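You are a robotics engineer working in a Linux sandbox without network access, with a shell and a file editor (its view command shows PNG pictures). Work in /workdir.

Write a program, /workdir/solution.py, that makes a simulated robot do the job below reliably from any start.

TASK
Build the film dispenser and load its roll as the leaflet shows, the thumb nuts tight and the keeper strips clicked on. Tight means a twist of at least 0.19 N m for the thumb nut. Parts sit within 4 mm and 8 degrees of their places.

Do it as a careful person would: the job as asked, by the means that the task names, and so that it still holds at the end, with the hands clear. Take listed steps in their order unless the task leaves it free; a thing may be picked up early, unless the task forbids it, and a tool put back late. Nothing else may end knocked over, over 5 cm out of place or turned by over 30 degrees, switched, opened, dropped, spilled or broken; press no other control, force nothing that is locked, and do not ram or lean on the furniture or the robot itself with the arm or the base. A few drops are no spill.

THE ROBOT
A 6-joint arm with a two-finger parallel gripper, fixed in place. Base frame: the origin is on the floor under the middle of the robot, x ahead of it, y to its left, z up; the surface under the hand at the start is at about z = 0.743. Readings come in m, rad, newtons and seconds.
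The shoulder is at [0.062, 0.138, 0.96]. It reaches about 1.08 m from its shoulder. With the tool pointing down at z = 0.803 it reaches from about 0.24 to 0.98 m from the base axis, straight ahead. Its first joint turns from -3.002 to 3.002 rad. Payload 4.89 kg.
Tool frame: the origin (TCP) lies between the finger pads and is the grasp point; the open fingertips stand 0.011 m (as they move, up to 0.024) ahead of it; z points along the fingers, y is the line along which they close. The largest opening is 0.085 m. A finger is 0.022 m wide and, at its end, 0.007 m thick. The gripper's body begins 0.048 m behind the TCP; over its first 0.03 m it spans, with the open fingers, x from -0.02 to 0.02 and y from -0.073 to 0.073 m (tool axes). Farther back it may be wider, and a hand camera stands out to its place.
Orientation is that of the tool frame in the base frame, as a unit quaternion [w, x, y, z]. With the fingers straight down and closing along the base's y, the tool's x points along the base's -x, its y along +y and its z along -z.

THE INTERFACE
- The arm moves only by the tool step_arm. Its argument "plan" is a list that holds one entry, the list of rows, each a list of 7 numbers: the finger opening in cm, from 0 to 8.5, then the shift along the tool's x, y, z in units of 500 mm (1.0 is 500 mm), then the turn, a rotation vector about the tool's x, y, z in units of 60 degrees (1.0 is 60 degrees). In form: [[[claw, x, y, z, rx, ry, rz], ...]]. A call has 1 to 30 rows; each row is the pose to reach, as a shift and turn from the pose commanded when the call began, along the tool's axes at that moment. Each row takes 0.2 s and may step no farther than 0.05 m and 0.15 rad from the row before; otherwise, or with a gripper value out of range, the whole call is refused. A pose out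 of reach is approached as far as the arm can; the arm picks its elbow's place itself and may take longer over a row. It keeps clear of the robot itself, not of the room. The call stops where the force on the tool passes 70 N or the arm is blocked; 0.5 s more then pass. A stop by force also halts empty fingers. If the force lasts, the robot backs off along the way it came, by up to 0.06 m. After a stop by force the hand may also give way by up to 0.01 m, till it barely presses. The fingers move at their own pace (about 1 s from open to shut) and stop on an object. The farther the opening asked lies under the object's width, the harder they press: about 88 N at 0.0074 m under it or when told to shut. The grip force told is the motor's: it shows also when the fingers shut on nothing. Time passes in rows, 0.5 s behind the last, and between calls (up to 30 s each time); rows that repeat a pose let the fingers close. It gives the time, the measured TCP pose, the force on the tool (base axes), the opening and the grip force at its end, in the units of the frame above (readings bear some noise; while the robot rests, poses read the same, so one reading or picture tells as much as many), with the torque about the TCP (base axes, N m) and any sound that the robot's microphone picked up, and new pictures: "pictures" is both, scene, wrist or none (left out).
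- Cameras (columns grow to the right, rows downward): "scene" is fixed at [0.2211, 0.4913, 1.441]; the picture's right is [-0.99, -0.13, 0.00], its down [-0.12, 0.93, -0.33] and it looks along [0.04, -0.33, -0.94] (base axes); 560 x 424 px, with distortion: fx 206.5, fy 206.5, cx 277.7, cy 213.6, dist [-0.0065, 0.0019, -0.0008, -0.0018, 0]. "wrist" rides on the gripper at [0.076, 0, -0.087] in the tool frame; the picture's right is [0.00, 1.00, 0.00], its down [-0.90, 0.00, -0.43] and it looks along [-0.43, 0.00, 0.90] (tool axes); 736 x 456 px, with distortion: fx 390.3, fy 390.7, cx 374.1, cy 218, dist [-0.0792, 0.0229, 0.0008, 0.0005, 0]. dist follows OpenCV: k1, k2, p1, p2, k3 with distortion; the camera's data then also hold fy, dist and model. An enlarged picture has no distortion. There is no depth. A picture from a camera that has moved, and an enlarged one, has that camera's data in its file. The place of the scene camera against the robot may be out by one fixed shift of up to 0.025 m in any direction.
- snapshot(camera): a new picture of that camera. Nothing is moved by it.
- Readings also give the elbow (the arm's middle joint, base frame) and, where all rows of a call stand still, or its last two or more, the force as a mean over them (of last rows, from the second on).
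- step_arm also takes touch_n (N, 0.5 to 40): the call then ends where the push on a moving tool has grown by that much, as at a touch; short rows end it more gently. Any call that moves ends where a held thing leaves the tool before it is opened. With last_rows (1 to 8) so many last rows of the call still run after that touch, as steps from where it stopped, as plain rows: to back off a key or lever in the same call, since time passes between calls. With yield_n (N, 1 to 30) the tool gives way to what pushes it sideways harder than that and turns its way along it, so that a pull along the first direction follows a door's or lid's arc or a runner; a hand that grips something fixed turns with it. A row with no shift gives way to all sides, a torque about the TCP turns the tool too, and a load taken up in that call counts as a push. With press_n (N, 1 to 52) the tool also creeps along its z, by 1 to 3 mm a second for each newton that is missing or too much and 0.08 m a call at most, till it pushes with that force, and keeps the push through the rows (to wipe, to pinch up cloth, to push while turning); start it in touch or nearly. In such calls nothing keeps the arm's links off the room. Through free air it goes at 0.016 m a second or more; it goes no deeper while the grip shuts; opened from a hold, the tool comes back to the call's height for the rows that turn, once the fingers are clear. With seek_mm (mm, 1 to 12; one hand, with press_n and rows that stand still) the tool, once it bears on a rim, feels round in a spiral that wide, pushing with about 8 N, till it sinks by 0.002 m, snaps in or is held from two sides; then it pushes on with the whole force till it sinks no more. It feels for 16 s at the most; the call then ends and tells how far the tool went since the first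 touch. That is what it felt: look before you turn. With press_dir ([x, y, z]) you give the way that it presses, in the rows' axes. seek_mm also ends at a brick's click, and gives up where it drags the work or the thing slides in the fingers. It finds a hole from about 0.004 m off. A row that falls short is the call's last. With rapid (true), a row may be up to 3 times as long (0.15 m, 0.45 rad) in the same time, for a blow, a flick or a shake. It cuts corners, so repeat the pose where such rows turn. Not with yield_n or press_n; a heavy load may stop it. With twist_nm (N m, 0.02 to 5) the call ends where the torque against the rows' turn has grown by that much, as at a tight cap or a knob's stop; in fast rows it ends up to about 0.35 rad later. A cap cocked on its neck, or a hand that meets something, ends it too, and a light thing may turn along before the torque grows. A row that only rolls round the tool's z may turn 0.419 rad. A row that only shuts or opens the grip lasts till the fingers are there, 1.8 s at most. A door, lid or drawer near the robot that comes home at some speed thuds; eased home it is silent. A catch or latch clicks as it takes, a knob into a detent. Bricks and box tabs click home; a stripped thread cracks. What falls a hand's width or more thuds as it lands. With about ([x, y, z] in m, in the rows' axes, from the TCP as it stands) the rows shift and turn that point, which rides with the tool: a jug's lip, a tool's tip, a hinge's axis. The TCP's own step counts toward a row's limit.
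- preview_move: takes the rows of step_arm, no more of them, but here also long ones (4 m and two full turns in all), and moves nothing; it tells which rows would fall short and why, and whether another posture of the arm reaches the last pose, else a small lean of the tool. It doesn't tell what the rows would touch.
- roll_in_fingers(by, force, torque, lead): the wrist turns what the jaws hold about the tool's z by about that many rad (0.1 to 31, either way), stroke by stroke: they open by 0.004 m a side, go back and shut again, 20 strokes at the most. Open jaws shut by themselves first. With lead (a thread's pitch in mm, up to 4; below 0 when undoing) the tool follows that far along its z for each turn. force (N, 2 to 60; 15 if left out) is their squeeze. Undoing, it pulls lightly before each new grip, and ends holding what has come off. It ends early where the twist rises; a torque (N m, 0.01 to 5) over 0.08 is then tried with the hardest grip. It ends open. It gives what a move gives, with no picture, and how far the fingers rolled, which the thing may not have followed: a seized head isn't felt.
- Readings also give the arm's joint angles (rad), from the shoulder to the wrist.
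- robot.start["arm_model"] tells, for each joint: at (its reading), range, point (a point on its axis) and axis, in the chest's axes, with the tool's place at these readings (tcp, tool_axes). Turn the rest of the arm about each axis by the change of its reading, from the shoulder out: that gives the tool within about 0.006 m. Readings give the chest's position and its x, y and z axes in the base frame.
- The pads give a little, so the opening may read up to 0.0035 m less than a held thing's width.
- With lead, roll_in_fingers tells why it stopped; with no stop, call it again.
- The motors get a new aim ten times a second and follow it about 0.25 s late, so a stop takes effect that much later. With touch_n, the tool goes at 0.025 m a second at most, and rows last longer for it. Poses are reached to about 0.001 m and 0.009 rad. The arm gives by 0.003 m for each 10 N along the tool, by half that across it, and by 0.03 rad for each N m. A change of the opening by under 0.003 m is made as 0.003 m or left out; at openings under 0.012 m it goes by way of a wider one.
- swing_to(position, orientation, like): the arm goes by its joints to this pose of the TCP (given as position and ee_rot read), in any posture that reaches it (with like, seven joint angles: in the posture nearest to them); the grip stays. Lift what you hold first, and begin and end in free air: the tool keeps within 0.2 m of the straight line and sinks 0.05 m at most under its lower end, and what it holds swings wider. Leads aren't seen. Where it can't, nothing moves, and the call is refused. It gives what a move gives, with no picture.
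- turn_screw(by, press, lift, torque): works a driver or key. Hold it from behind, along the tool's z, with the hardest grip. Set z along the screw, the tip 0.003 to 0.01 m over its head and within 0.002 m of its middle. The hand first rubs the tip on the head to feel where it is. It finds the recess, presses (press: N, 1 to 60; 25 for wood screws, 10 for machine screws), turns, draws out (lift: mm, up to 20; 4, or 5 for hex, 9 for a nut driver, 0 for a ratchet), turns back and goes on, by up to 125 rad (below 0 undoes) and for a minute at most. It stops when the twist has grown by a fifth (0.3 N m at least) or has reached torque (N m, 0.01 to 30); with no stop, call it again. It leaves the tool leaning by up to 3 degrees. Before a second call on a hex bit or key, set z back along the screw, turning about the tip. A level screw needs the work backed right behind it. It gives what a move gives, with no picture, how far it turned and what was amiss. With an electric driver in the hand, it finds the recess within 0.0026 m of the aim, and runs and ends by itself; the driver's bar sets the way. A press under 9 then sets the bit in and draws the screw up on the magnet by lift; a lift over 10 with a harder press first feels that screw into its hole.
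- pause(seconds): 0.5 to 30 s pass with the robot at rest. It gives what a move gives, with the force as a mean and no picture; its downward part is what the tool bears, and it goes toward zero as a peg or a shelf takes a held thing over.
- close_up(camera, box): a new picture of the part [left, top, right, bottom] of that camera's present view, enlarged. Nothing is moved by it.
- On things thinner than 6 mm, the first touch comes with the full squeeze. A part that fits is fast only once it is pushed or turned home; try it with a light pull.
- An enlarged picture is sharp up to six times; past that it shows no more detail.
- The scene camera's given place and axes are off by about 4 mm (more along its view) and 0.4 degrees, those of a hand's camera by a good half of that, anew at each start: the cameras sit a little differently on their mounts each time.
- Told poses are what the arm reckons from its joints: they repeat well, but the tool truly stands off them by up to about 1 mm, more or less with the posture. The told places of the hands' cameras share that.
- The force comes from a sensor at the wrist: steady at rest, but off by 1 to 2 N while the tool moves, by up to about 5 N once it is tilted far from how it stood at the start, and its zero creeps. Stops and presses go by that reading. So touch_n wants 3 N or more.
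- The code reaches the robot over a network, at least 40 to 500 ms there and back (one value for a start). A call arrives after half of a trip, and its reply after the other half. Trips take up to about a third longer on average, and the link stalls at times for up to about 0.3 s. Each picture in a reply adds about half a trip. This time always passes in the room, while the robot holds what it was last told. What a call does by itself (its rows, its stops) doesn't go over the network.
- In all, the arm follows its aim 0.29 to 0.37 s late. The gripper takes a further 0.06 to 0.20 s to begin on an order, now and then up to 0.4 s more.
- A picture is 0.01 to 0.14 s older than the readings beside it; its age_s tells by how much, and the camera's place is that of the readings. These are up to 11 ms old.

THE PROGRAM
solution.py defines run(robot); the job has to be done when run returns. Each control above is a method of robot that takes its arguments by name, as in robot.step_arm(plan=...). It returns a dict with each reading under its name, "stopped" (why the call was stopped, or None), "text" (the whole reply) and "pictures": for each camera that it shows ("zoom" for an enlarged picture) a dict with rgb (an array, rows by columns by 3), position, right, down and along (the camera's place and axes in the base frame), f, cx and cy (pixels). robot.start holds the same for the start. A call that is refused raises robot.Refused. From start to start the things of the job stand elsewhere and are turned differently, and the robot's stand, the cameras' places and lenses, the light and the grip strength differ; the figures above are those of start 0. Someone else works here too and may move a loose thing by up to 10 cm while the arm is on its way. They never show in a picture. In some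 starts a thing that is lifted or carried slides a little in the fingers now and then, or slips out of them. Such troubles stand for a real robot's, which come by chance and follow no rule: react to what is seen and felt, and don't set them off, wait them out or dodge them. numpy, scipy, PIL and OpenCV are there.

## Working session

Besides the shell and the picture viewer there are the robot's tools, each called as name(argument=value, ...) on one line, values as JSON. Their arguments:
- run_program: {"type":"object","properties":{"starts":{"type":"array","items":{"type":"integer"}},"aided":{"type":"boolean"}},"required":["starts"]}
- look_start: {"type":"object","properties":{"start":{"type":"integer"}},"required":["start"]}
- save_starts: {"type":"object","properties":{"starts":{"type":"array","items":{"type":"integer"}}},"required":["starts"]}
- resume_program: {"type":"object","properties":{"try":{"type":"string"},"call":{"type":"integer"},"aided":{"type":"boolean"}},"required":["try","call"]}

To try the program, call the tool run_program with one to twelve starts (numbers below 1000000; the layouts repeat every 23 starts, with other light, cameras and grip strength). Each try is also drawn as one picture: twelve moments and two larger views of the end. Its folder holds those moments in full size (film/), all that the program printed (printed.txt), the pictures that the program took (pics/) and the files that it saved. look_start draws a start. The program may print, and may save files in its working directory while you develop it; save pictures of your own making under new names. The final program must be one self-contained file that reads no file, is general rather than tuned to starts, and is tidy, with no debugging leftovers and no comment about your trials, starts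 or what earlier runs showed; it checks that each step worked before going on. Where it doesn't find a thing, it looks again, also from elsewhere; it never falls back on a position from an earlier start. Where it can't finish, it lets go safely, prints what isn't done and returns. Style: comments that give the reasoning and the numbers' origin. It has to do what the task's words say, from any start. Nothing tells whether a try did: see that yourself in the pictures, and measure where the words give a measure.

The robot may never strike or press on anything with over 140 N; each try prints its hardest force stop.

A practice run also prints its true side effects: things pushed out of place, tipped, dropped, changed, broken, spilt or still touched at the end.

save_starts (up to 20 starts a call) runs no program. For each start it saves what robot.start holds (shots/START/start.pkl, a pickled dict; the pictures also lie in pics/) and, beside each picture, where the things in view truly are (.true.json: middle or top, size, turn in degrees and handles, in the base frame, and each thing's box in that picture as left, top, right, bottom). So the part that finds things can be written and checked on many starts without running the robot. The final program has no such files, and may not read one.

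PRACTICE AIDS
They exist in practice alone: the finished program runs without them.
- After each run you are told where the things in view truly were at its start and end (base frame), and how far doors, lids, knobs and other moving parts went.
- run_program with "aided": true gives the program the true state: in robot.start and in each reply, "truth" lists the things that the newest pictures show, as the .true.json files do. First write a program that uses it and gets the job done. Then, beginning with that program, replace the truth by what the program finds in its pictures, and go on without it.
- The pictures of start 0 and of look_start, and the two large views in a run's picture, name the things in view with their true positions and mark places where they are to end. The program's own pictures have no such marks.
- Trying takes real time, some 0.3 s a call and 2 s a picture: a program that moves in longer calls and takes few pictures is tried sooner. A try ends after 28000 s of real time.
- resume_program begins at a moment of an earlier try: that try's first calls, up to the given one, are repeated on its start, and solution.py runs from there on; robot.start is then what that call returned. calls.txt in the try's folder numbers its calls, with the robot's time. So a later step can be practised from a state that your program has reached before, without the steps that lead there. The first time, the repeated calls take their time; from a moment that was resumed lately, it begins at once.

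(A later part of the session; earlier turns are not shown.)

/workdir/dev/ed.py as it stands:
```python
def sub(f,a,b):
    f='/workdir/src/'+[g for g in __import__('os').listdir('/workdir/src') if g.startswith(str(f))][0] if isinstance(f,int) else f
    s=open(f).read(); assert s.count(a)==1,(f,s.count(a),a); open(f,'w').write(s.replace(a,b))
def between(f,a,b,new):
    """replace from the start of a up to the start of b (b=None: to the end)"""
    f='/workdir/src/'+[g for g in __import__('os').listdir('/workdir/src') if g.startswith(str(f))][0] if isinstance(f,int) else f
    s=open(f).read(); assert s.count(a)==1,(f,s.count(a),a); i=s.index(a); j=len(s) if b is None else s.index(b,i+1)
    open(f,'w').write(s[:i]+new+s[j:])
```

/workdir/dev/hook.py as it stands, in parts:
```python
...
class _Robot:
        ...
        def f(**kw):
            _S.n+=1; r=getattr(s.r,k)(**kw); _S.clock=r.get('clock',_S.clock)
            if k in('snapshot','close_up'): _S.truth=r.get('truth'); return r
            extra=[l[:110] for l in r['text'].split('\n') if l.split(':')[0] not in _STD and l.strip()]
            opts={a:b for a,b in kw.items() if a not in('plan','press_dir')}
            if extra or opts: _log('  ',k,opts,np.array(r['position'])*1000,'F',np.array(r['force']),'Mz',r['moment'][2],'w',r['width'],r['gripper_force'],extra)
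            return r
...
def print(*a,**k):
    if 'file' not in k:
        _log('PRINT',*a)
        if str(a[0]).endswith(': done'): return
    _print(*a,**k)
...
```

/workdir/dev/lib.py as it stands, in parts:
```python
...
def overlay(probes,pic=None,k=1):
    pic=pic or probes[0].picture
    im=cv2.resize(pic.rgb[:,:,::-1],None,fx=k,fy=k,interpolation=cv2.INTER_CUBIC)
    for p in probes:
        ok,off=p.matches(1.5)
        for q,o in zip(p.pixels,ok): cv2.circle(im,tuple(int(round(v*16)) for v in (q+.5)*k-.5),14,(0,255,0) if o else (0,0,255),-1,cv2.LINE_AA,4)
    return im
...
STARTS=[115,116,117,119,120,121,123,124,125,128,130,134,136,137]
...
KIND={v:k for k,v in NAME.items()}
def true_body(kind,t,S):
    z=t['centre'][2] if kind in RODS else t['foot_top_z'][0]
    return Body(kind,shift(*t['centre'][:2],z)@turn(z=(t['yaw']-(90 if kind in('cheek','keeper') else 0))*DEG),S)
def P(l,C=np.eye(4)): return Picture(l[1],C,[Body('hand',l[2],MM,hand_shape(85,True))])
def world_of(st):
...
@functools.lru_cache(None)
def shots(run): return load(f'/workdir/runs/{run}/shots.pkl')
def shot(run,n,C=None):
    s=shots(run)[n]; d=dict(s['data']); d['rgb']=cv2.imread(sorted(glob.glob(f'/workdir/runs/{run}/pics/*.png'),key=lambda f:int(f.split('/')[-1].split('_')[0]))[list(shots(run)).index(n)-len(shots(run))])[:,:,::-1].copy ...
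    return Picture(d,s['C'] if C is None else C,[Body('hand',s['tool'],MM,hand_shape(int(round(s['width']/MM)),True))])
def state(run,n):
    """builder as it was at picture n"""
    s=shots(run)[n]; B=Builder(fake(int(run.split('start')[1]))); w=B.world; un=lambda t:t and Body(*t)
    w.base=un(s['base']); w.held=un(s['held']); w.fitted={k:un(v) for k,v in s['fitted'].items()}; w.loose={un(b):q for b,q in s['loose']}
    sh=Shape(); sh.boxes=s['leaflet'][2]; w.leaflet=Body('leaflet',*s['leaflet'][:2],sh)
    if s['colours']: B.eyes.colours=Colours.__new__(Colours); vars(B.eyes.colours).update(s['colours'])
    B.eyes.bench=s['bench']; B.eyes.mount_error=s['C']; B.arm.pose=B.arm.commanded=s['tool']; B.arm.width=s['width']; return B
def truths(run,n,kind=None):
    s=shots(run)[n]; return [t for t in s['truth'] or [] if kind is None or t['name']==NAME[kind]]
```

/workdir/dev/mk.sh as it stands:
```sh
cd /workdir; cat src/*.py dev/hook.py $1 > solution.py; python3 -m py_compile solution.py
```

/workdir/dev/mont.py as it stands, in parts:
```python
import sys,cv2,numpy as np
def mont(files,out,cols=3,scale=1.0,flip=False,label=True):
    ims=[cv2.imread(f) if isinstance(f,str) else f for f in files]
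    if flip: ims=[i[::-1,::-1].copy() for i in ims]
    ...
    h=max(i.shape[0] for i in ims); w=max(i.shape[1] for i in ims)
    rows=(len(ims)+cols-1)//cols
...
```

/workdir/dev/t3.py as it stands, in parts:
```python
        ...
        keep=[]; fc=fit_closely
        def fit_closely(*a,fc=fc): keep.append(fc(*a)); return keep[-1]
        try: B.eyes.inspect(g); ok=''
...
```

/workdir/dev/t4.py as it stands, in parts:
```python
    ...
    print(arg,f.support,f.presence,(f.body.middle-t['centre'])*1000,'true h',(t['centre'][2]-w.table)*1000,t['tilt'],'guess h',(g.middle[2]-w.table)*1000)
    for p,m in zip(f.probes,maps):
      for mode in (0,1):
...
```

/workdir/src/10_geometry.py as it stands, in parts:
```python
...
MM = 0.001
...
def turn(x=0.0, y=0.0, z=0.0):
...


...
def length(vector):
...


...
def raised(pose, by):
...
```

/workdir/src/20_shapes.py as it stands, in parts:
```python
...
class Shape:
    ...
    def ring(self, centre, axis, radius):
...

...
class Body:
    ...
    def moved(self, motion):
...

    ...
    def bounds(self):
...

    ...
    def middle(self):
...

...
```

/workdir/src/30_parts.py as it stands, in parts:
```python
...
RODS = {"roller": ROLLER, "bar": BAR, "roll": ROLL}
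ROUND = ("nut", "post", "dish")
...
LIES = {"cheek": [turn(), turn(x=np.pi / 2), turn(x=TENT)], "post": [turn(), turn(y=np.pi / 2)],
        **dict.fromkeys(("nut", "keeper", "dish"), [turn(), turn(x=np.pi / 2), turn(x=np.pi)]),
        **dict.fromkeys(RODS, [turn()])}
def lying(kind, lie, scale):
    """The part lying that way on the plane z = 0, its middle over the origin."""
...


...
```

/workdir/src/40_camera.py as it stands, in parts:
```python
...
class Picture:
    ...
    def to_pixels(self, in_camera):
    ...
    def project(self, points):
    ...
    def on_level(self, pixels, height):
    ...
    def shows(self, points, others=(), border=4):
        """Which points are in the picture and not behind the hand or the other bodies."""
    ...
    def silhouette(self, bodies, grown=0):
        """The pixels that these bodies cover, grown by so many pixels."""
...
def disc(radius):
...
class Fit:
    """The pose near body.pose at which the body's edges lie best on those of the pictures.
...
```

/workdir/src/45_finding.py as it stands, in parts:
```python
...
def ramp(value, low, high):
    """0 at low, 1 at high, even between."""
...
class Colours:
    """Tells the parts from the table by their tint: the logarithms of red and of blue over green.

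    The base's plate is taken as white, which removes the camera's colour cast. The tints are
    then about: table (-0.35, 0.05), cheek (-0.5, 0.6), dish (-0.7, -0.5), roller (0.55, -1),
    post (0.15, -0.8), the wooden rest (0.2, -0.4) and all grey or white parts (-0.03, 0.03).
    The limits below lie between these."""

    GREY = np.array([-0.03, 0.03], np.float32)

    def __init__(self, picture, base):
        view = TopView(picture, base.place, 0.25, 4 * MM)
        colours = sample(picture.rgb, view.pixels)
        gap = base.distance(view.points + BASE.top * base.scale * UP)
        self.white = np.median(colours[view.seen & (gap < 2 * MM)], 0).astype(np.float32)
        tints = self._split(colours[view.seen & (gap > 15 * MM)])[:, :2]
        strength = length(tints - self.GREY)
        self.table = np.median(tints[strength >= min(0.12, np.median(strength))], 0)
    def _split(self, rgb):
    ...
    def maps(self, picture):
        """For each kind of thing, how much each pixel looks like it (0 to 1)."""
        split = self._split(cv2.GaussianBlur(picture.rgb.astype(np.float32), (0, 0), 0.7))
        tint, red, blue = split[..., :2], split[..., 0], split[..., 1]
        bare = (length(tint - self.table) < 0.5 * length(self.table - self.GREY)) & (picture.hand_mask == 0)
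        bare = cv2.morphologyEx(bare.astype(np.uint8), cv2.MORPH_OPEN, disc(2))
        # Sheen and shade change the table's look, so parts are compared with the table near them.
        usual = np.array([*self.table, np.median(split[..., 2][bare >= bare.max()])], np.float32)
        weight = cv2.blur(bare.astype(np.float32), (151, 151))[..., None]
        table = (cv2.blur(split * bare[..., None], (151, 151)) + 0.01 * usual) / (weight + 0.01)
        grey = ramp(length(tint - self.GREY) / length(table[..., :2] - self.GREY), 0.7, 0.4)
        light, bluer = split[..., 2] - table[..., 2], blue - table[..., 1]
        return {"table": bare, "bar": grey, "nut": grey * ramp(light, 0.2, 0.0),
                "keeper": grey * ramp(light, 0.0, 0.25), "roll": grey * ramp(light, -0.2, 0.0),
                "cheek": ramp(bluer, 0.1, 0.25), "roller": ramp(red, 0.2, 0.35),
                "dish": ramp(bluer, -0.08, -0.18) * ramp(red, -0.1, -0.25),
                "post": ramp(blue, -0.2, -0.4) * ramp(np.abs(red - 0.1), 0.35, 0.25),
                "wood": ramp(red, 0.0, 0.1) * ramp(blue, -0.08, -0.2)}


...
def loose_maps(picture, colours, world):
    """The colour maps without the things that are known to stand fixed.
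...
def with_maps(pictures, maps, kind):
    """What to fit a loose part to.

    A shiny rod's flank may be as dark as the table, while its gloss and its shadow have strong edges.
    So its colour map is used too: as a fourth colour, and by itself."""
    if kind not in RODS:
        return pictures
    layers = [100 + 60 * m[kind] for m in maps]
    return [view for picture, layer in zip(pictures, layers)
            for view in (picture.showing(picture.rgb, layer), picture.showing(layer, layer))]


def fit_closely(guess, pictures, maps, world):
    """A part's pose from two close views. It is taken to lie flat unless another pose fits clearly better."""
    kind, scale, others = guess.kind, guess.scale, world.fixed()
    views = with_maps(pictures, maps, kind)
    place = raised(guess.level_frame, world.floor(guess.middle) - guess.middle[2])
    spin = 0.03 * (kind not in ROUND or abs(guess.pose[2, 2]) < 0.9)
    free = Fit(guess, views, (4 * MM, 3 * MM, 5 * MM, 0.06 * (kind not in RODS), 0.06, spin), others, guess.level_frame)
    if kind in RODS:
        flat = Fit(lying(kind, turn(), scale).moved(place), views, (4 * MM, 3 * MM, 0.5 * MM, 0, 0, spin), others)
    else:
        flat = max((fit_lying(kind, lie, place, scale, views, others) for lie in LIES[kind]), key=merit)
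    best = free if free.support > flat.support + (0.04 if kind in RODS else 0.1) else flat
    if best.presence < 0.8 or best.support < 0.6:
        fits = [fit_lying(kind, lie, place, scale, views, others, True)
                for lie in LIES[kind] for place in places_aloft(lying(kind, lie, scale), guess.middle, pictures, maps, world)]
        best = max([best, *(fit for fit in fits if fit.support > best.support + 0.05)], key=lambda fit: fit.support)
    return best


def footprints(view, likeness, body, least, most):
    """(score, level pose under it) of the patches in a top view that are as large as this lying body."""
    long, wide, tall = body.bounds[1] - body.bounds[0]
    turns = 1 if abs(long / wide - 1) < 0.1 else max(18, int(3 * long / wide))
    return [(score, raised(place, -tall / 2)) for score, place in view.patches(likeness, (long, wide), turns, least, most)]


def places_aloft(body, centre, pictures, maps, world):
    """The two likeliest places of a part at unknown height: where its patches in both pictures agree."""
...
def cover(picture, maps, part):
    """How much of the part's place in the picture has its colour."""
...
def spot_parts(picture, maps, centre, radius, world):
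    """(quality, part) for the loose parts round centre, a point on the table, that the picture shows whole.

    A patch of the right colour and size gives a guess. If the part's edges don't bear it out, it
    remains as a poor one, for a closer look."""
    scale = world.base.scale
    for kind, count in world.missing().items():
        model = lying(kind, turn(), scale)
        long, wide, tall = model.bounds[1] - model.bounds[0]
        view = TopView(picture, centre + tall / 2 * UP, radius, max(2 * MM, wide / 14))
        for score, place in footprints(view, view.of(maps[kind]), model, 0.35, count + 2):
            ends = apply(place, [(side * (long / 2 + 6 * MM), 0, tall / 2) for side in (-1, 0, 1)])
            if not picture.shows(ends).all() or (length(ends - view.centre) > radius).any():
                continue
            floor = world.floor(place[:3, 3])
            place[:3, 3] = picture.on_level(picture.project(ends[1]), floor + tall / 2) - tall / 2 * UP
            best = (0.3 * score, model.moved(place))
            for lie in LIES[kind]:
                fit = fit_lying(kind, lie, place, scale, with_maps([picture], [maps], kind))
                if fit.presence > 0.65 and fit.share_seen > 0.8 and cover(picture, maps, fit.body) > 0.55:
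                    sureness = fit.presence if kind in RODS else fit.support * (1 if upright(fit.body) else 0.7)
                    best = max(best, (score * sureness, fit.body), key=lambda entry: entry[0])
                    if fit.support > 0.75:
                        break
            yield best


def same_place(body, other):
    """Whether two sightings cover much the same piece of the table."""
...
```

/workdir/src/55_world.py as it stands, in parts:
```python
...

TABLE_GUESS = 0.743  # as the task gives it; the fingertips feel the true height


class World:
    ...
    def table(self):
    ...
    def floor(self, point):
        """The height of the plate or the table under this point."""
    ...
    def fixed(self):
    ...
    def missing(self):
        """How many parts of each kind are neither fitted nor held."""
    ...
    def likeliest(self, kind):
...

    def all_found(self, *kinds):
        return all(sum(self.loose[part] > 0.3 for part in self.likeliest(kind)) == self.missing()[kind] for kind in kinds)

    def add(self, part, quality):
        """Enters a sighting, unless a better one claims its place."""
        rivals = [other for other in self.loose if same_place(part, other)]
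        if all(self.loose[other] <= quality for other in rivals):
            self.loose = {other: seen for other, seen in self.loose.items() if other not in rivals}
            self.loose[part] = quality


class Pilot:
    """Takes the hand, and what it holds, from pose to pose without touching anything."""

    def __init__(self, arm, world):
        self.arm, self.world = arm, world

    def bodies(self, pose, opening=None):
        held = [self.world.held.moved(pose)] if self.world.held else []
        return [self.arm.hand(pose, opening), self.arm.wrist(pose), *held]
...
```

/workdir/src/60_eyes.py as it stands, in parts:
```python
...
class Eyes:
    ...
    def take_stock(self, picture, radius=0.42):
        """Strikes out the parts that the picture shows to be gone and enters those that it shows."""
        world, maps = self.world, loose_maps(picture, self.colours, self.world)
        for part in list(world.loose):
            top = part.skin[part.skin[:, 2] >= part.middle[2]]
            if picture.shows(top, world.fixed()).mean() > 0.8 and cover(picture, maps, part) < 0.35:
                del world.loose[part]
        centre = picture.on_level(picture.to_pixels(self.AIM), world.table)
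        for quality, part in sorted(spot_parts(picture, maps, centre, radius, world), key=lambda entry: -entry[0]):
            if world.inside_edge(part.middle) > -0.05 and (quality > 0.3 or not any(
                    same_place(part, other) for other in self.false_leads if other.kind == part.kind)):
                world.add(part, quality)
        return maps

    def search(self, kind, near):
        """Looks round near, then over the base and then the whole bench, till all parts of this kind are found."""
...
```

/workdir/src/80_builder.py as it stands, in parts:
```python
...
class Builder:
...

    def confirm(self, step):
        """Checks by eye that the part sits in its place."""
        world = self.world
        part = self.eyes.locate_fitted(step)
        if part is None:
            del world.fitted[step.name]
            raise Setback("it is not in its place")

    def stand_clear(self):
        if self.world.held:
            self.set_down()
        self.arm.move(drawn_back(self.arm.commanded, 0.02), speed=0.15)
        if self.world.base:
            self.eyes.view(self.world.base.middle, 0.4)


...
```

```bash
cd /workdir; sed -i 's/for p,m in zip(f.probes,maps):/for p,m in zip(f.probes[::len(f.probes)\/\/2],maps):/' dev/t4.py; python3 dev/t4.py bar 027_start9:0 027_start9:4 027_start12:1
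```

```text
027_start9:0 0.7765486725663717 0.8097345132743363 [0.279 0.811 1.184] true h 5.354067742136537 0 guess h 6.680408104256075
027_start9:4 0.5243362831858407 0.5619469026548672 [1.133 0.437 4.145] true h 5.353914896161327 0 guess h 8.035397196630933
027_start12:1 0.5535714285714286 0.6964285714285714 [ 0.432 -0.012 -0.262] true h 14.689947477984022 0 guess h 10.181166285804677
```

View /workdir/pics/m.png

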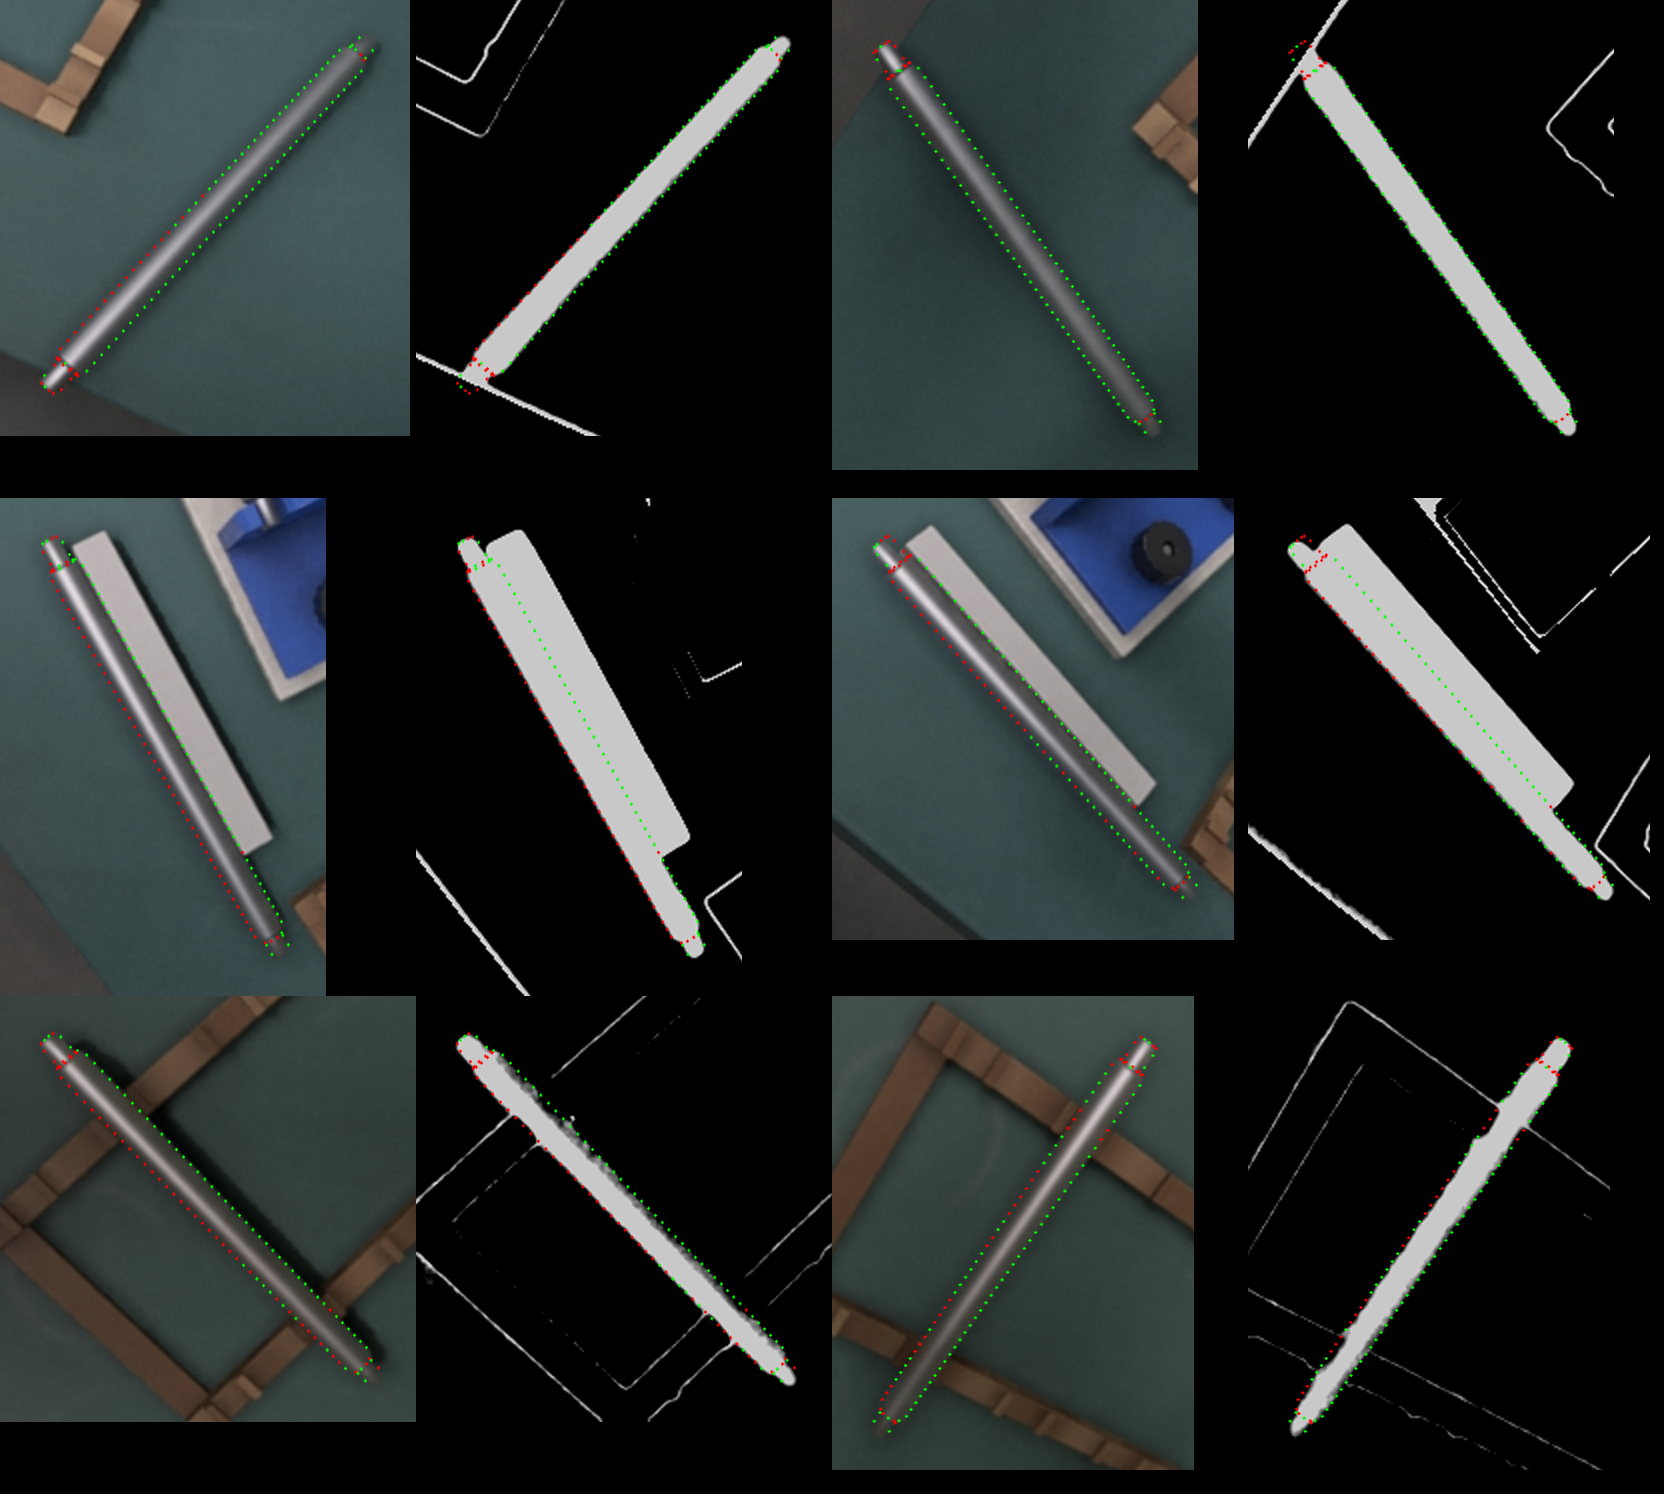

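```bash
cd /workdir; sed -i 's/layers = \[100 + 60 \* m\[kind\] for m in maps\]/layers = [100 * 4 ** m[kind] for m in maps]/' src/45_finding.py; (python3 dev/t3.py 027_start5 027_start12 027_start9 027_start4 > /tmp/a.txt 2>&1 &  python3 dev/t3.py 027_start10 027_start7 027_start13 027_start11 > /tmp/b.txt 2>&1; wait); cat /tmp/a.txt /tmp/b.txt | sed -E 's/(nut|cheek|keeper|dish) [0-9]+\/[0-9]+;//g; s/(nut|keeper|dish)[5-9][0-9] //g; s/ +/ /g'
```

```text
027_start5 12 30s True bar11 bar11 bar13 bar64 bar67 cheek13 cheek15 cheek49 cheek55 post58 roll13 roll18 roll40 roller72 roller73
 42s roller 65/82 1.2,1.1; roller 71/82; roller 70/81; bar 86/89; bar 81/84; bar 85/88; bar 79/83; bar 87/89
027_start12 12 20s False bar11 bar66 bar68 cheek13 cheek17 cheek59 cheek59 post47 roll18 roller61 roller65
 34s roller 65/77 0.6,1.6; roller 62/83 1.2,1.5; bar 61/84; bar 60/79; bar 59/79; bar 61/81; bar 59/79; bar 64/81; bar 61/78; bar 64/82
027_start9 12 25s True bar12 bar24 bar60 bar64 cheek23 cheek50 cheek58 post59 roll57 roller63 roller63
 26s roller 69/84 0.7,2.2; roller 75/89 0.7,2.2; roller 73/89 0.7,2.2; bar 80/84 2.9,1.1; bar 80/85 1.8,1.3; bar 72/78 0.9,1.6; bar 74/81 1.0,1.5; bar 70/72 1.3,3.8
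027_start4 12 27s True bar16 bar58 bar59 cheek18 cheek58 cheek61 post11 post75 roll16 roll64 roller68 roller69
 32s roller 71/88; roller 78/89; bar 83/87; bar 82/85; roll 83/95; post 85/94 1.1,-1.2; dish 95/98
027_start10 12 24s True bar12 bar17 bar68 bar68 cheek18 cheek55 cheek60 post12 post61 roll50 roller71 roller73
 43s cheek 86/93 1.8,0.5; cheek 84/88 1.5,-0.9; nut 92/97 1.2,1.1; roller 78/87; roller 83/88 1.7,0.8; bar 84/87; bar 88/89; roll 77/83 1.6,1.2; post 88/95
027_start7 12 29s True bar11 bar59 bar64 cheek17 cheek56 cheek65 keeper13 keeper16 post11 post11 post17 post59 roll62 roller62 roller63
 40s roller 73/86; roller 74/84; bar 72/86; bar 76/84; roll 85/91; post 76/88; dish 94/98
027_start13 12 29s True bar68 bar69 cheek12 cheek53 cheek57 nut12 post14 post15 post15 post16 post16 post59 roll13 roll59 roller68 roller76
 36s roller 74/82; roller 87/89; bar 89/90; bar 84/89; keeper 98/98
027_start11 12 26s True bar61 bar64 cheek21 cheek51 cheek54 post12 post56 roll14 roll57 roller60 roller62
 24s roller 68/87 2.1,0.5; roller 78/90 2.3,-0.1; bar 83/84 1.6,-1.1; bar 83/84; roll 83/89 1.0,3.0; post 94/98 1.6,-0.8; dish 92/98 1.8,0.6
```

```bash
cd /workdir; cat > dev/t5.py <<'EOF'
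exec(open('/workdir/dev/lib.py').read())
import re
# show survey fits for one kind
run,kind=sys.argv[1:3]
log=open(f'/workdir/runs/{run}/log.txt').read(); n0=int(re.search(r'\[(\d+) \d+s\] SETUP',log)[1])
B=state(run,min(n for n in shots(run) if n>n0)); w=B.world; w.loose={}
ns=[n for n,s in shots(run).items() if n<n0 and s['bench'] is not None and 'dist' in s['data'] and np.any(s['data']['dist'])]
ims=[]
w.missing=lambda:{kind:1}
fl=fit_lying
for n in ns:
    T=truths(run,n,kind)
    if not T: continue
    p=shot(run,n,B.eyes.mount_error); m=loose_maps(p,B.eyes.colours,w); fits=[]
    def fit_lying(*a,**k): fits.append(fl(*a,**k)); return fits[-1]
    centre=p.on_level(p.to_pixels(Eyes.AIM),w.table)
    R=list(spot_parts(p,m,centre,0.42,w))
    print(n,[(round(q,2),(b.middle-T[0]['centre']).round(3)) for q,b in R],[(round(f.support,2),round(f.presence,2),round(f.share_seen,2),round(cover(p,m,f.body),2)) for f in fits])
    c=p.project(np.array(T[0]['centre'])).round().astype(int)
    for im in (overlay([f.probes[0] for f in fits],p,2),cv2.resize(np.dstack(3*[m[kind]*200]).astype(np.uint8),None,fx=2,fy=2)):
        ims.append(cv2.getRectSubPix(im,(300,300),tuple(2.0*c)))
while len(ims)%6: ims.append(0*ims[0])
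cv2.imwrite('pics/m.png',np.vstack([np.hstack(ims[k:k+6]) for k in range(0,len(ims),6)]))
EOF
python3 dev/t5.py 027_start12 roll | sed 's/np.float..//g'
```

```text
7 [(0.18, array([-0.42 , -0.002,  0.01 ])), (0.12, array([-0.502, -0.011,  0.   ]))] [((0.46), (0.48), (0.72), (0.54)), ((0.29), (0.32), (1.0), (0.09))]
9 [(0.18, array([-0.414,  0.004,  0.01 ]))] [((0.33), (0.34), (1.0), (0.51))]
11 [] []
13 [] []
15 [] []
17 [(0.12, array([-0.344,  0.112,  0.01 ]))] [((0.41), (0.49), (0.92), (0.29))]
19 [(0.16, array([-0.393, -0.026,  0.01 ])), (0.12, array([-0.182, -0.077,  0.01 ])), (0.11, array([-0.352, -0.189,  0.   ]))] [((0.44), (0.5), (1.0), (0.55)), ((0.29), (0.31), (1.0), (0.29)), ((0.31), (0.35), (0.92), (0.29))]
21 [(0.17, array([-0.398, -0.029,  0.01 ])), (0.13, array([-0.354, -0.194,  0.   ])), (0.13, array([-0.496, -0.024,  0.   ]))] [((0.4), (0.46), (1.0), (0.53)), ((0.32), (0.33), (1.0), (0.34)), ((0.31), (0.34), (1.0), (0.33))]
23 [(0.11, array([-0.349, -0.199,  0.   ]))] [((0.25), (0.27), (1.0), (0.27))]
25 [] []
27 [] []
29 [] []
```

View /workdir/pics/m.png

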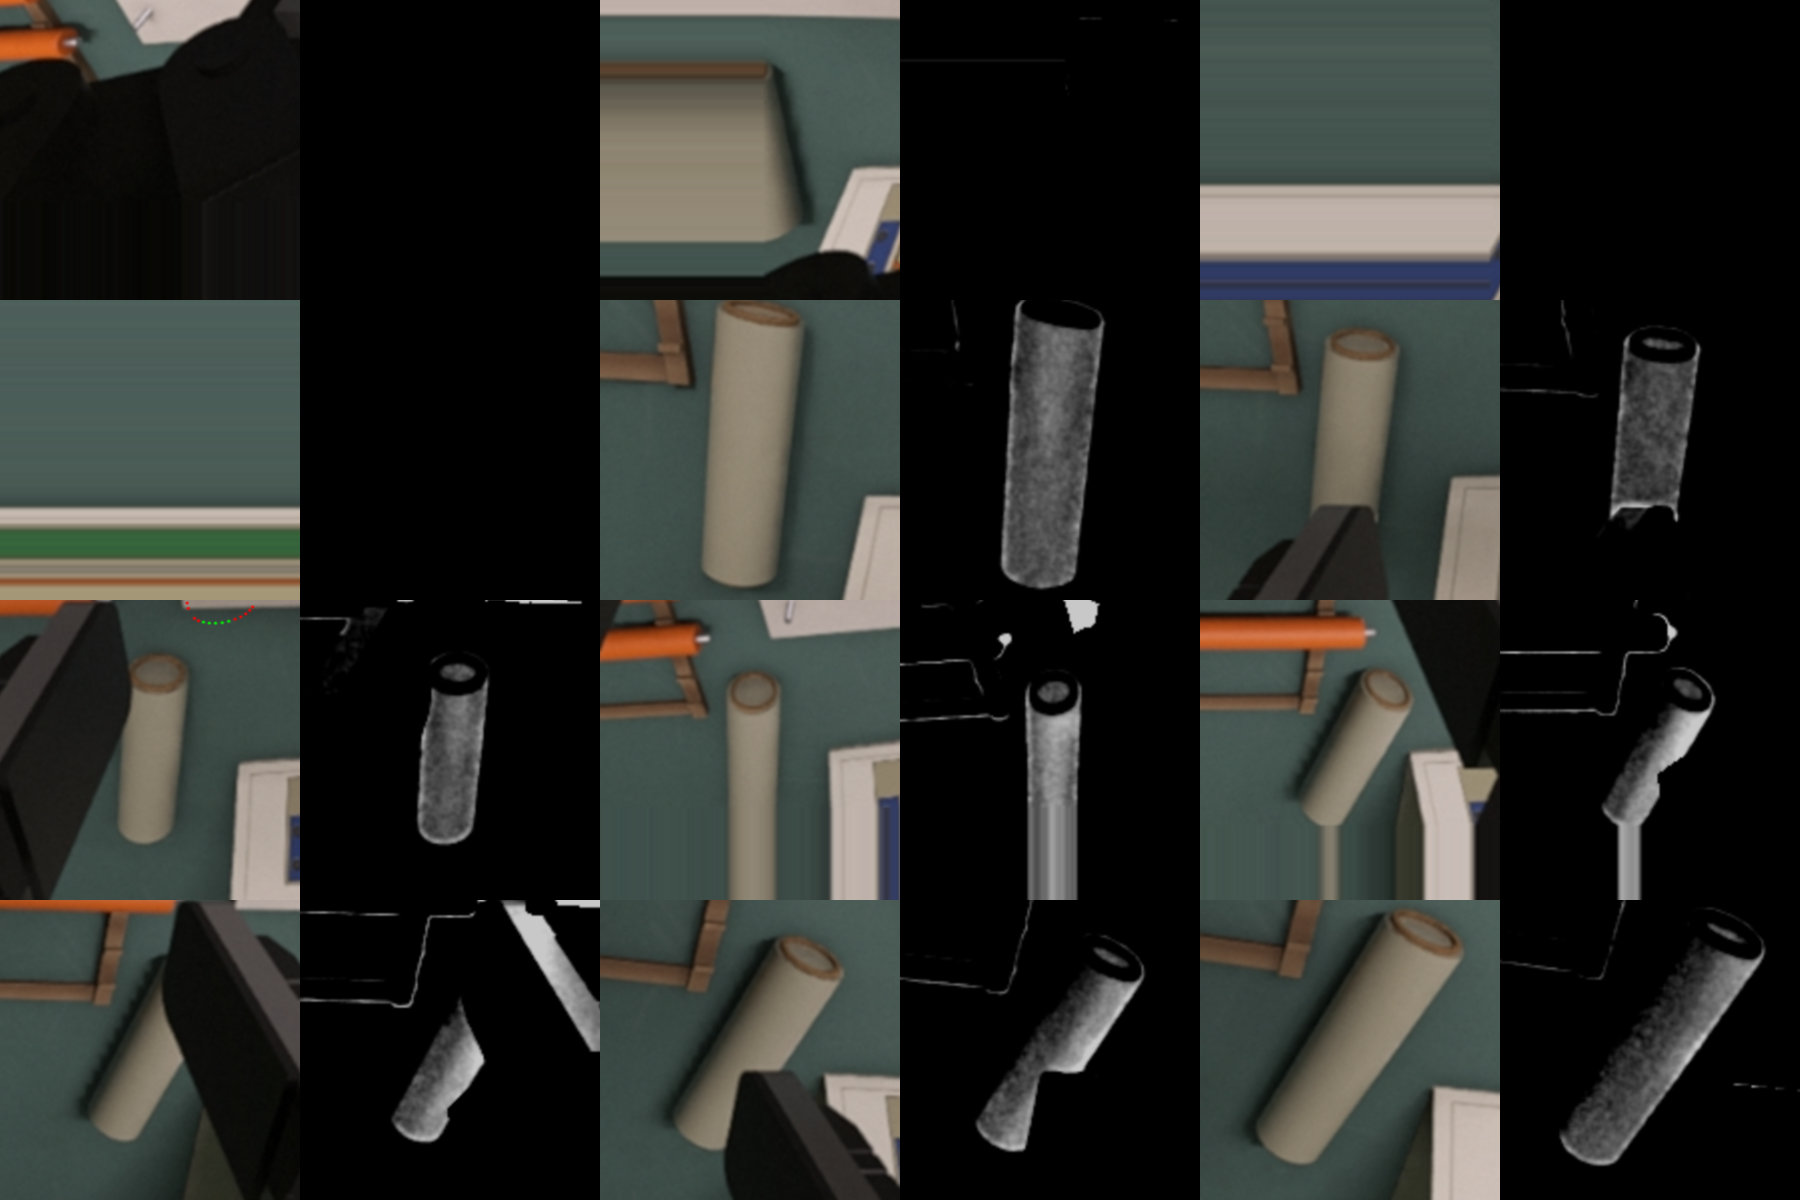

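```bash
cd /workdir; cat > dev/t6.py <<'EOF'
exec(open('/workdir/dev/lib.py').read())
import re,os
np.set_printoptions(precision=2)
def stats(name,col,items,S):
    acc={}
    for p,T in items:
        split=col._split(cv2.GaussianBlur(p.rgb.astype(np.float32),(0,0),.7)); m=col.maps(p)
        for t in T or []:
            k=KIND.get(t['name'])
            if k in('roll','bar','nut','keeper'):
                b=true_body(k,t,S)
                if p.shows(b.skin).mean()<.99: continue
                ins=cv2.erode(p.silhouette([b]),disc(2))>0; ring=(p.silhouette([b],25)>0)&(m['table']>0)
                if ins.sum()>20 and ring.sum()>20: acc.setdefault(k,[]).append([*np.median(split[ins],0)[:2],np.median(split[ins][:,2])-np.median(split[ring][:,2]),m[k][ins].mean()])
    print(name,'T',col.table,' '.join(f'{k[:2]} {np.median(acc[k],0)}' for k in sorted(acc)).replace('0.','.').replace('  ',' '))
for run in sorted(os.path.basename(r) for r in glob.glob('runs/02[67]_*')):
    if not os.path.exists(f'runs/{run}/shots.pkl'): continue
    log=open(f'/workdir/runs/{run}/log.txt').read(); mm=re.search(r'\[(\d+) \d+s\] SETUP',log)
    if not mm: continue
    n0=int(mm[1]); B=state(run,min(n for n in shots(run) if n>n0))
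    ns=[n for n,s in shots(run).items() if n<n0 and s['bench'] is not None and 'dist' in s['data'] and np.any(s['data']['dist'])]
    stats(run[4:],B.eyes.colours,[(shot(run,n,B.eyes.mount_error),shots(run)[n]['truth']) for n in ns],B.world.base.scale)
for st in STARTS:
    L,base,C,parts=world_of(st); L=[l for l in L if l[0]!='touch']
    ps=[(P(l,C),l[3]) for l in L if np.any(l[1].get('dist',0))]
    p0=max(ps,key=lambda p:p[0].shows(base.skin).mean())[0]
    stats(st,Colours(p0,base),ps[:16],base.scale)
EOF
python3 dev/t6.py
```

```text
start0 T [-0.31  0.09] ba [-.04 .05 .34 .99] ke [-.04 .06 .63 .98] nu [-.05 .06 -.68 .88] ro [-.  -.03 .64 .96]
start1 T [-0.4   0.12] ba [-.03 .08 .44 1. ] ke [-.01 .06 .81 1. ] nu [-.06 .09 -.62 .87] ro [-.02 -.06 .67 .93]
start2 T [-0.4  0. ] ba [-.02 .07 .35 1. ] ke [-.  .04 .49 .97] nu [-.04 .1 -.78 .91] ro [-.01 -.04 .44 .91]
start3 T [-0.32  0.16] ba [-.02 .07 .41 1. ] ke [-.  .04 .62 .98] nu [-.04 .09 -.8  .85] ro [ .  -.05 .53 .99]
start10 T [-0.3   0.07] ba [-.03 .06 .39 1. ] ke [-.02 .04 .8  1. ] nu [-.03 .08 -.61 .91] ro [-.01 -.11 .58 .72]
start11 T [-0.28  0.03] ba [-.02 .04 .21 .98] ke [-.02 .05 .43 .93] nu [-.05 .06 -.73 .81] ro [-.01 -.02 .47 .91]
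start12 T [-0.27 -0.02] ba [-.04 .01 .31 .97] ke [-.04 .02 .67 .98] nu [-.02 .02 -.65 .89] ro [-.01 -.12 .45 .33]
start13 T [-0.27  0.02] ba [-.03 .05 .42 .98] ke [-.01 .02 .74 1. ] nu [-.06 .09 -.63 .75] ro [-.02 -.06 .63 .92]
start4 T [-0.27  0.12] ba [-.03 .06 .3  .99] ke [-.02 .05 .68 .99] nu [-.06 .09 -.56 .82] ro [-.02 -.07 .6  .89]
start5 T [-0.28  0.18] ba [-.02 .09 .45 .99] ke [-.01 .07 .76 .96] nu [-.05 .1 -.69 .87] ro [-.01 -.05 .76 .89]
start6 T [-0.32  0.02] ba [-.04 .06 .06 .97] ke [-.02 .04 .53 .99] nu [-.07 .08 -.87 .88] ro [-.03 -.05 .45 .93]
start7 T [-0.25  0.09] ba [-.03 .05 .31 .93] ke [.  .04 .67 1. ] nu [-.05 .08 -.44 .84] ro [-.01 -.05 .59 .83]
start8 T [-0.25 -0.01] ba [-.02 .03 .17 .96] ke [-.01 .04 .7  1. ] nu [-.05 .05 -.55 .92] ro [ .01 -.05 .78 .94]
start9 T [-0.29  0.03] ba [-.05 .06 .21 .95] ke [-.01 .03 .64 .93] nu [-.05 .08 -.63 .83] ro [-.02 -.05 .61 .88]
115 T [-0.33  0.04] ba [-.03 .02 .08 1. ] ke [-.01 .06 .47 .99] nu [-.03 .06 -.7  .95] ro [-.01 -.03 .5  .94]
116 T [-0.28  0.11] ba [-.05 .06 .08 .98] ke [-.03 .05 .44 1. ] nu [-.05 .08 -.72 .87] ro [-.03 -.06 .59 .85]
117 T [-0.33  0.  ] ba [-.05 .06 -.05 1. ] ke [.01 .08 .44 1. ] nu [-.05 .1 -.78 .86] ro [-.  -.02 .42 .91]
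119 T [-0.27  0.15] ba [-.03 .03 .05 .97] ke [-.02 .09 .68 1. ] nu [-.02 .06 -.55 .9 ] ro [ .01 -.02 .65 .89]
120 T [-0.29 -0.05] ba [-.02 .03 -.07 .98] ke [-.  .06 .31 .93] nu [-.03 .05 -.68 .87] ro [ .  -.03 .53 .91]
121 T [-0.39  0.07] ba [-.03 .05 -.06 .99] ke [-.01 .07 .56 .99] nu [-.07 .09 -.83 .85] ro [-.01 -.05 .49 .94]
123 T [-0.29  0.04] ba [-.05 .01 .18 .98] ke [-.02 .05 .67 1. ] nu [-.06 .06 -.47 .81] ro [-.01 -.02 .63 .96]
124 T [-0.3 -0. ] ba [-.05 .03 .19 .99] ke [-.01 .02 .51 .96] nu [-.07 .05 -.77 .86] ro [-.02 -.06 .37 .88]
125 T [-0.24 -0.01] ba [-.01 .03 .07 .98] ke [-.01 .06 .48 .99] nu [-.01 .06 -.66 .95] ro [-.01 -.08 .51 .58]
128 T [-0.4  -0.06] ba [-.02 .04 .29 1. ] ke [-.02 .07 .46 .99] nu [-.03 .08 -.74 .95] ro [ .01 -.07 .62 .97]
130 T [-0.25  0.08] ba [-.04 .02 .19 .98] ke [-.02 .05 .53 1. ] nu [-.04 .04 -.65 .83] ro [-.01 -.06 .5  .87]
134 T [-0.26  0.08] ba [-.03 .01 .16 .98] ke [-.02 .05 .72 1. ] nu [-.04 .04 -.53 .92] ro [-.  -.05 .72 .94]
136 T [-0.45 -0.  ] ba [-.03 .05 .04 1. ] ke [.  .02 .5 .99] nu [-.05 .09 -.44 .98] ro [-.01 -.02 .57 .97]
137 T [-0.42 -0.01] ba [-.03 .02 -.06 1. ] ke [-.01 .03 .28 .97] nu [-.06 .06 -.63 .95] ro [-.02 -.04 .6  .92]
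```

```bash
cd /workdir; cat > /tmp/e.py <<'EOF'
exec(open('/workdir/dev/ed.py').read())
sub(45,'''the wooden rest (0.2, -0.4) and all grey or white parts (-0.03, 0.03).
    The limits below lie between these."""

    GREY = np.array([-0.03, 0.03], np.float32)
''','''the wooden rest (0.2, -0.4), the film CREAM and the other parts GREY.
    The limits below lie between these."""

    GREY, CREAM = np.array([(-0.03, 0.04), (-0.01, -0.07)], np.float32)
''')
sub(45,'''        grey = ramp(length(tint - self.GREY) / length(table[..., :2] - self.GREY), 0.7, 0.4)
''','''        grey, cream = (ramp(length(tint - own) / length(table[..., :2] - own), 0.7, 0.4)
                       for own in (self.GREY, self.CREAM))
''')
sub(45,'"roll": grey * ramp','"roll": cream * ramp')
between(45,'def fit_closely(','def footprints(','''def fit_closely(guess, pictures, maps, world):
    """A part's pose from two close views. It is taken to lie flat unless another pose fits clearly better."""
    kind, scale, others = guess.kind, guess.scale, world.fixed()
    views = with_maps(pictures, maps, kind)
    spin = 0.03 * (kind not in ROUND or abs(guess.pose[2, 2]) < 0.9)
    free = Fit(guess, views, (4 * MM, 3 * MM, 5 * MM, 0.06 * (kind not in RODS), 0.06, spin), others, guess.level_frame)
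    start = free.body if kind in RODS else guess
    place = raised(start.level_frame, world.floor(start.middle) - start.middle[2])
    if kind in RODS:
        flat = Fit(lying(kind, turn(), scale).moved(place), views, (4 * MM, 3 * MM, 0.5 * MM, 0, 0, spin), others)
        # Whatever a rod might rest on would lift it by more than this.
        margin = 0.04 if free.body.bounds[1][2] > flat.body.bounds[1][2] + 5.5 * MM else 0.2
    else:
        flat, margin = max((fit_lying(kind, lie, place, scale, views, others) for lie in LIES[kind]), key=merit), 0.1
    best = free if free.support > flat.support + margin else flat
    if best.presence < 0.75 or best.support < 0.55:
        fits = [fit_lying(kind, lie, place, scale, views, others, True) for lie in LIES[kind]
                for place in places_aloft(lying(kind, lie, scale), guess.middle, pictures, maps, world)]
        best = max([best, *(fit for fit in fits if fit.support > best.support + 0.05)], key=lambda fit: fit.support)
    return best


''')
between(55,'    def all_found(','class Pilot','''    def all_found(self, *kinds):
        return all(sum(self.loose[part] > SURE for part in self.likeliest(kind)) == self.missing()[kind]
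                   for kind in kinds)

    def add(self, part, quality):
        """Enters a sighting, unless a better one claims its place. Mere guesses go once they aren't needed."""
        rivals = [other for other in self.loose if same_place(part, other)]
        if all(self.loose[other] <= quality for other in rivals):
            self.loose = {other: seen for other, seen in self.loose.items() if other not in rivals}
            self.loose[part] = quality
        if self.all_found(part.kind):
            self.loose = {other: seen for other, seen in self.loose.items() if seen > SURE or other.kind != part.kind}


''')
sub(55,"feel the true height\n","feel the true height\nSURE = 0.3           # sightings that a part's edges bear out score over this, mere guesses under it\n")
sub(60,"quality > 0.3 or","quality > SURE or")
sub(45,"best = (0.3 * score,","best = (SURE * score,")
between(80,'    def confirm(','    def stand_clear','')
EOF
python3 /tmp/e.py; (python3 dev/t3.py 027_start5 027_start12 027_start9 > /tmp/a.txt 2>&1 &  python3 dev/t3.py 027_start10 027_start13 027_start11 > /tmp/b.txt 2>&1; wait); cat /tmp/a.txt /tmp/b.txt | sed -E 's/(nut|cheek|keeper|dish) [0-9]+\/[0-9]+;//g; s/(nut|keeper|dish)[5-9][0-9] //g; s/ +/ /g'; sh dev/mk.sh
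```

```text
027_start5 12 34s True bar64 bar67 cheek49 cheek55 post58 roll43 roller72 roller73
 41s roller 65/82 1.2,1.1; roller 71/82; roller 70/81; bar 86/89; bar 80/84; bar 86/88; bar 79/84; bar 86/89
027_start12 12 22s True bar63 bar67 cheek59 cheek59 post47 roll54 roller61 roller65
 33s roller 65/77 0.6,1.6; roller 62/83 1.2,1.5; bar 55/81; barX 54/69 8.7,-20.7; bar 55/76; bar 55/77; bar 55/77; bar 58/79; bar 54/76 0.4,-1.7; bar 58/79
027_start9 12 22s True bar61 bar65 cheek50 cheek58 post59 roll52 roller63 roller63
 29s roller 69/84 0.7,2.2; roller 75/89 0.7,2.2; roller 73/89 0.7,2.2; bar 80/84 3.0,1.1; bar 82/86 1.8,1.2; bar 71/78 0.8,1.6; bar 74/80 1.0,1.4; bar 65/72 1.7,2.1
027_start10 12 24s True bar68 bar68 cheek55 cheek60 post61 roll54 roller71 roller73
 44s cheek 86/93 1.8,0.5; cheek 84/88 1.5,-0.9; nut 92/97 1.2,1.1; roller 78/87; roller 83/88 1.7,0.8; bar 85/87; bar 89/89; roll 80/86; post 88/95
027_start13 12 31s True bar68 bar69 cheek53 cheek57 post59 roll58 roller68 roller76
 35s roller 74/82; roller 87/89; bar 89/91; bar 85/89; keeper 98/98
027_start11 12 26s True bar62 bar64 cheek51 cheek54 post56 roll55 roller60 roller62
 29s roller 68/87 2.1,0.5; roller 78/90 2.3,-0.1; bar 84/85 1.6,-1.2; bar 83/84; roll 70/87 2.2,0.5; post 94/98 1.6,-0.8; dish 92/98 1.8,0.6
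```

```bash
cd /workdir; cat > /tmp/e.py <<'EOF'
exec(open('/workdir/dev/ed.py').read())
between(45,'def fit_closely(','def footprints(','''def fit_closely(guess, pictures, maps, world):
    """A part's pose from two close views. It is taken to lie flat unless another pose fits clearly better."""
    def worth(fit):
        sunk = fit.body.bounds[0][2] < world.table - 4 * MM
        return fit.support + min(cover(*view, fit.body) for view in zip(pictures, maps)) - sunk

    kind, scale, others = guess.kind, guess.scale, world.fixed()
    views = with_maps(pictures, maps, kind)
    spin = 0.03 * (kind not in ROUND or abs(guess.pose[2, 2]) < 0.9)
    free = Fit(guess, views, (4 * MM, 3 * MM, 5 * MM, 0.06 * (kind not in RODS), 0.06, spin), others, guess.level_frame)
    if free.presence < 0.7 or worth(free) < 1.25:
        fits = [fit_lying(kind, lie, place, scale, views, others, True) for lie in LIES[kind]
                for place in places_aloft(lying(kind, lie, scale), guess.middle, pictures, maps, world)]
        free = max([free, *fits], key=worth)
    place = raised(free.body.level_frame, world.floor(free.body.middle) - free.body.middle[2])
    if kind in RODS:
        flat = Fit(lying(kind, turn(), scale).moved(place), views, (4 * MM, 3 * MM, 0.5 * MM, 0, 0, spin), others)
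        # Whatever a rod might rest on would lift it by more than this.
        margin = 0.04 if free.body.bounds[1][2] > flat.body.bounds[1][2] + 5.5 * MM else 0.25
    else:
        flat, margin = max((fit_lying(kind, lie, place, scale, views, others) for lie in LIES[kind]), key=merit), 0.1
    return free if worth(free) > worth(flat) + margin else flat


''')
EOF
python3 /tmp/e.py; (python3 dev/t3.py 027_start5 027_start12 027_start9 > /tmp/a.txt 2>&1 &  python3 dev/t3.py 027_start10 027_start13 027_start11 > /tmp/b.txt 2>&1; wait); cat /tmp/a.txt /tmp/b.txt | grep -v True | sed -E 's/(nut|cheek|keeper|dish) [0-9]+\/[0-9]+;//g; s/(nut|keeper|dish)[5-9][0-9] //g; s/ +/ /g'; sh dev/mk.sh
```

```text
 44s roller 65/82 1.2,1.1; roller 71/82; roller 70/81; bar 86/89; bar 80/84; bar 86/88; bar 79/84; bar 86/89
 34s roller 65/77 0.6,1.6; roller 62/83 1.2,1.5; bar 55/81; bar 57/76; bar 55/76; bar 55/76; bar 55/77; bar 58/79; bar 54/76 0.4,-1.7; bar 58/79
 29s roller 69/84 0.7,2.2; roller 75/89 0.7,2.2; roller 73/89 0.7,2.2; bar 80/84 3.0,1.1; bar 82/86 1.8,1.2; bar 71/78 0.8,1.6; bar 74/80 1.0,1.4; bar 65/72 1.7,2.1
 46s cheek 86/93 1.8,0.5; cheek 84/88 1.5,-0.9; nut 92/97 1.2,1.1; roller 78/87; roller 83/88 1.7,0.8; bar 85/87; bar 89/89; roll 80/86; post 88/96
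 39s roller 74/82; roller 87/89; bar 89/91; bar 85/89; keeper 98/98
 29s roller 68/87 2.1,0.5; roller 78/90 2.3,-0.1; bar 84/85 1.6,-1.2; bar 83/84; roll 70/87 2.2,0.5; post 94/98 1.6,-0.8; dish 92/98 1.8,0.6
```

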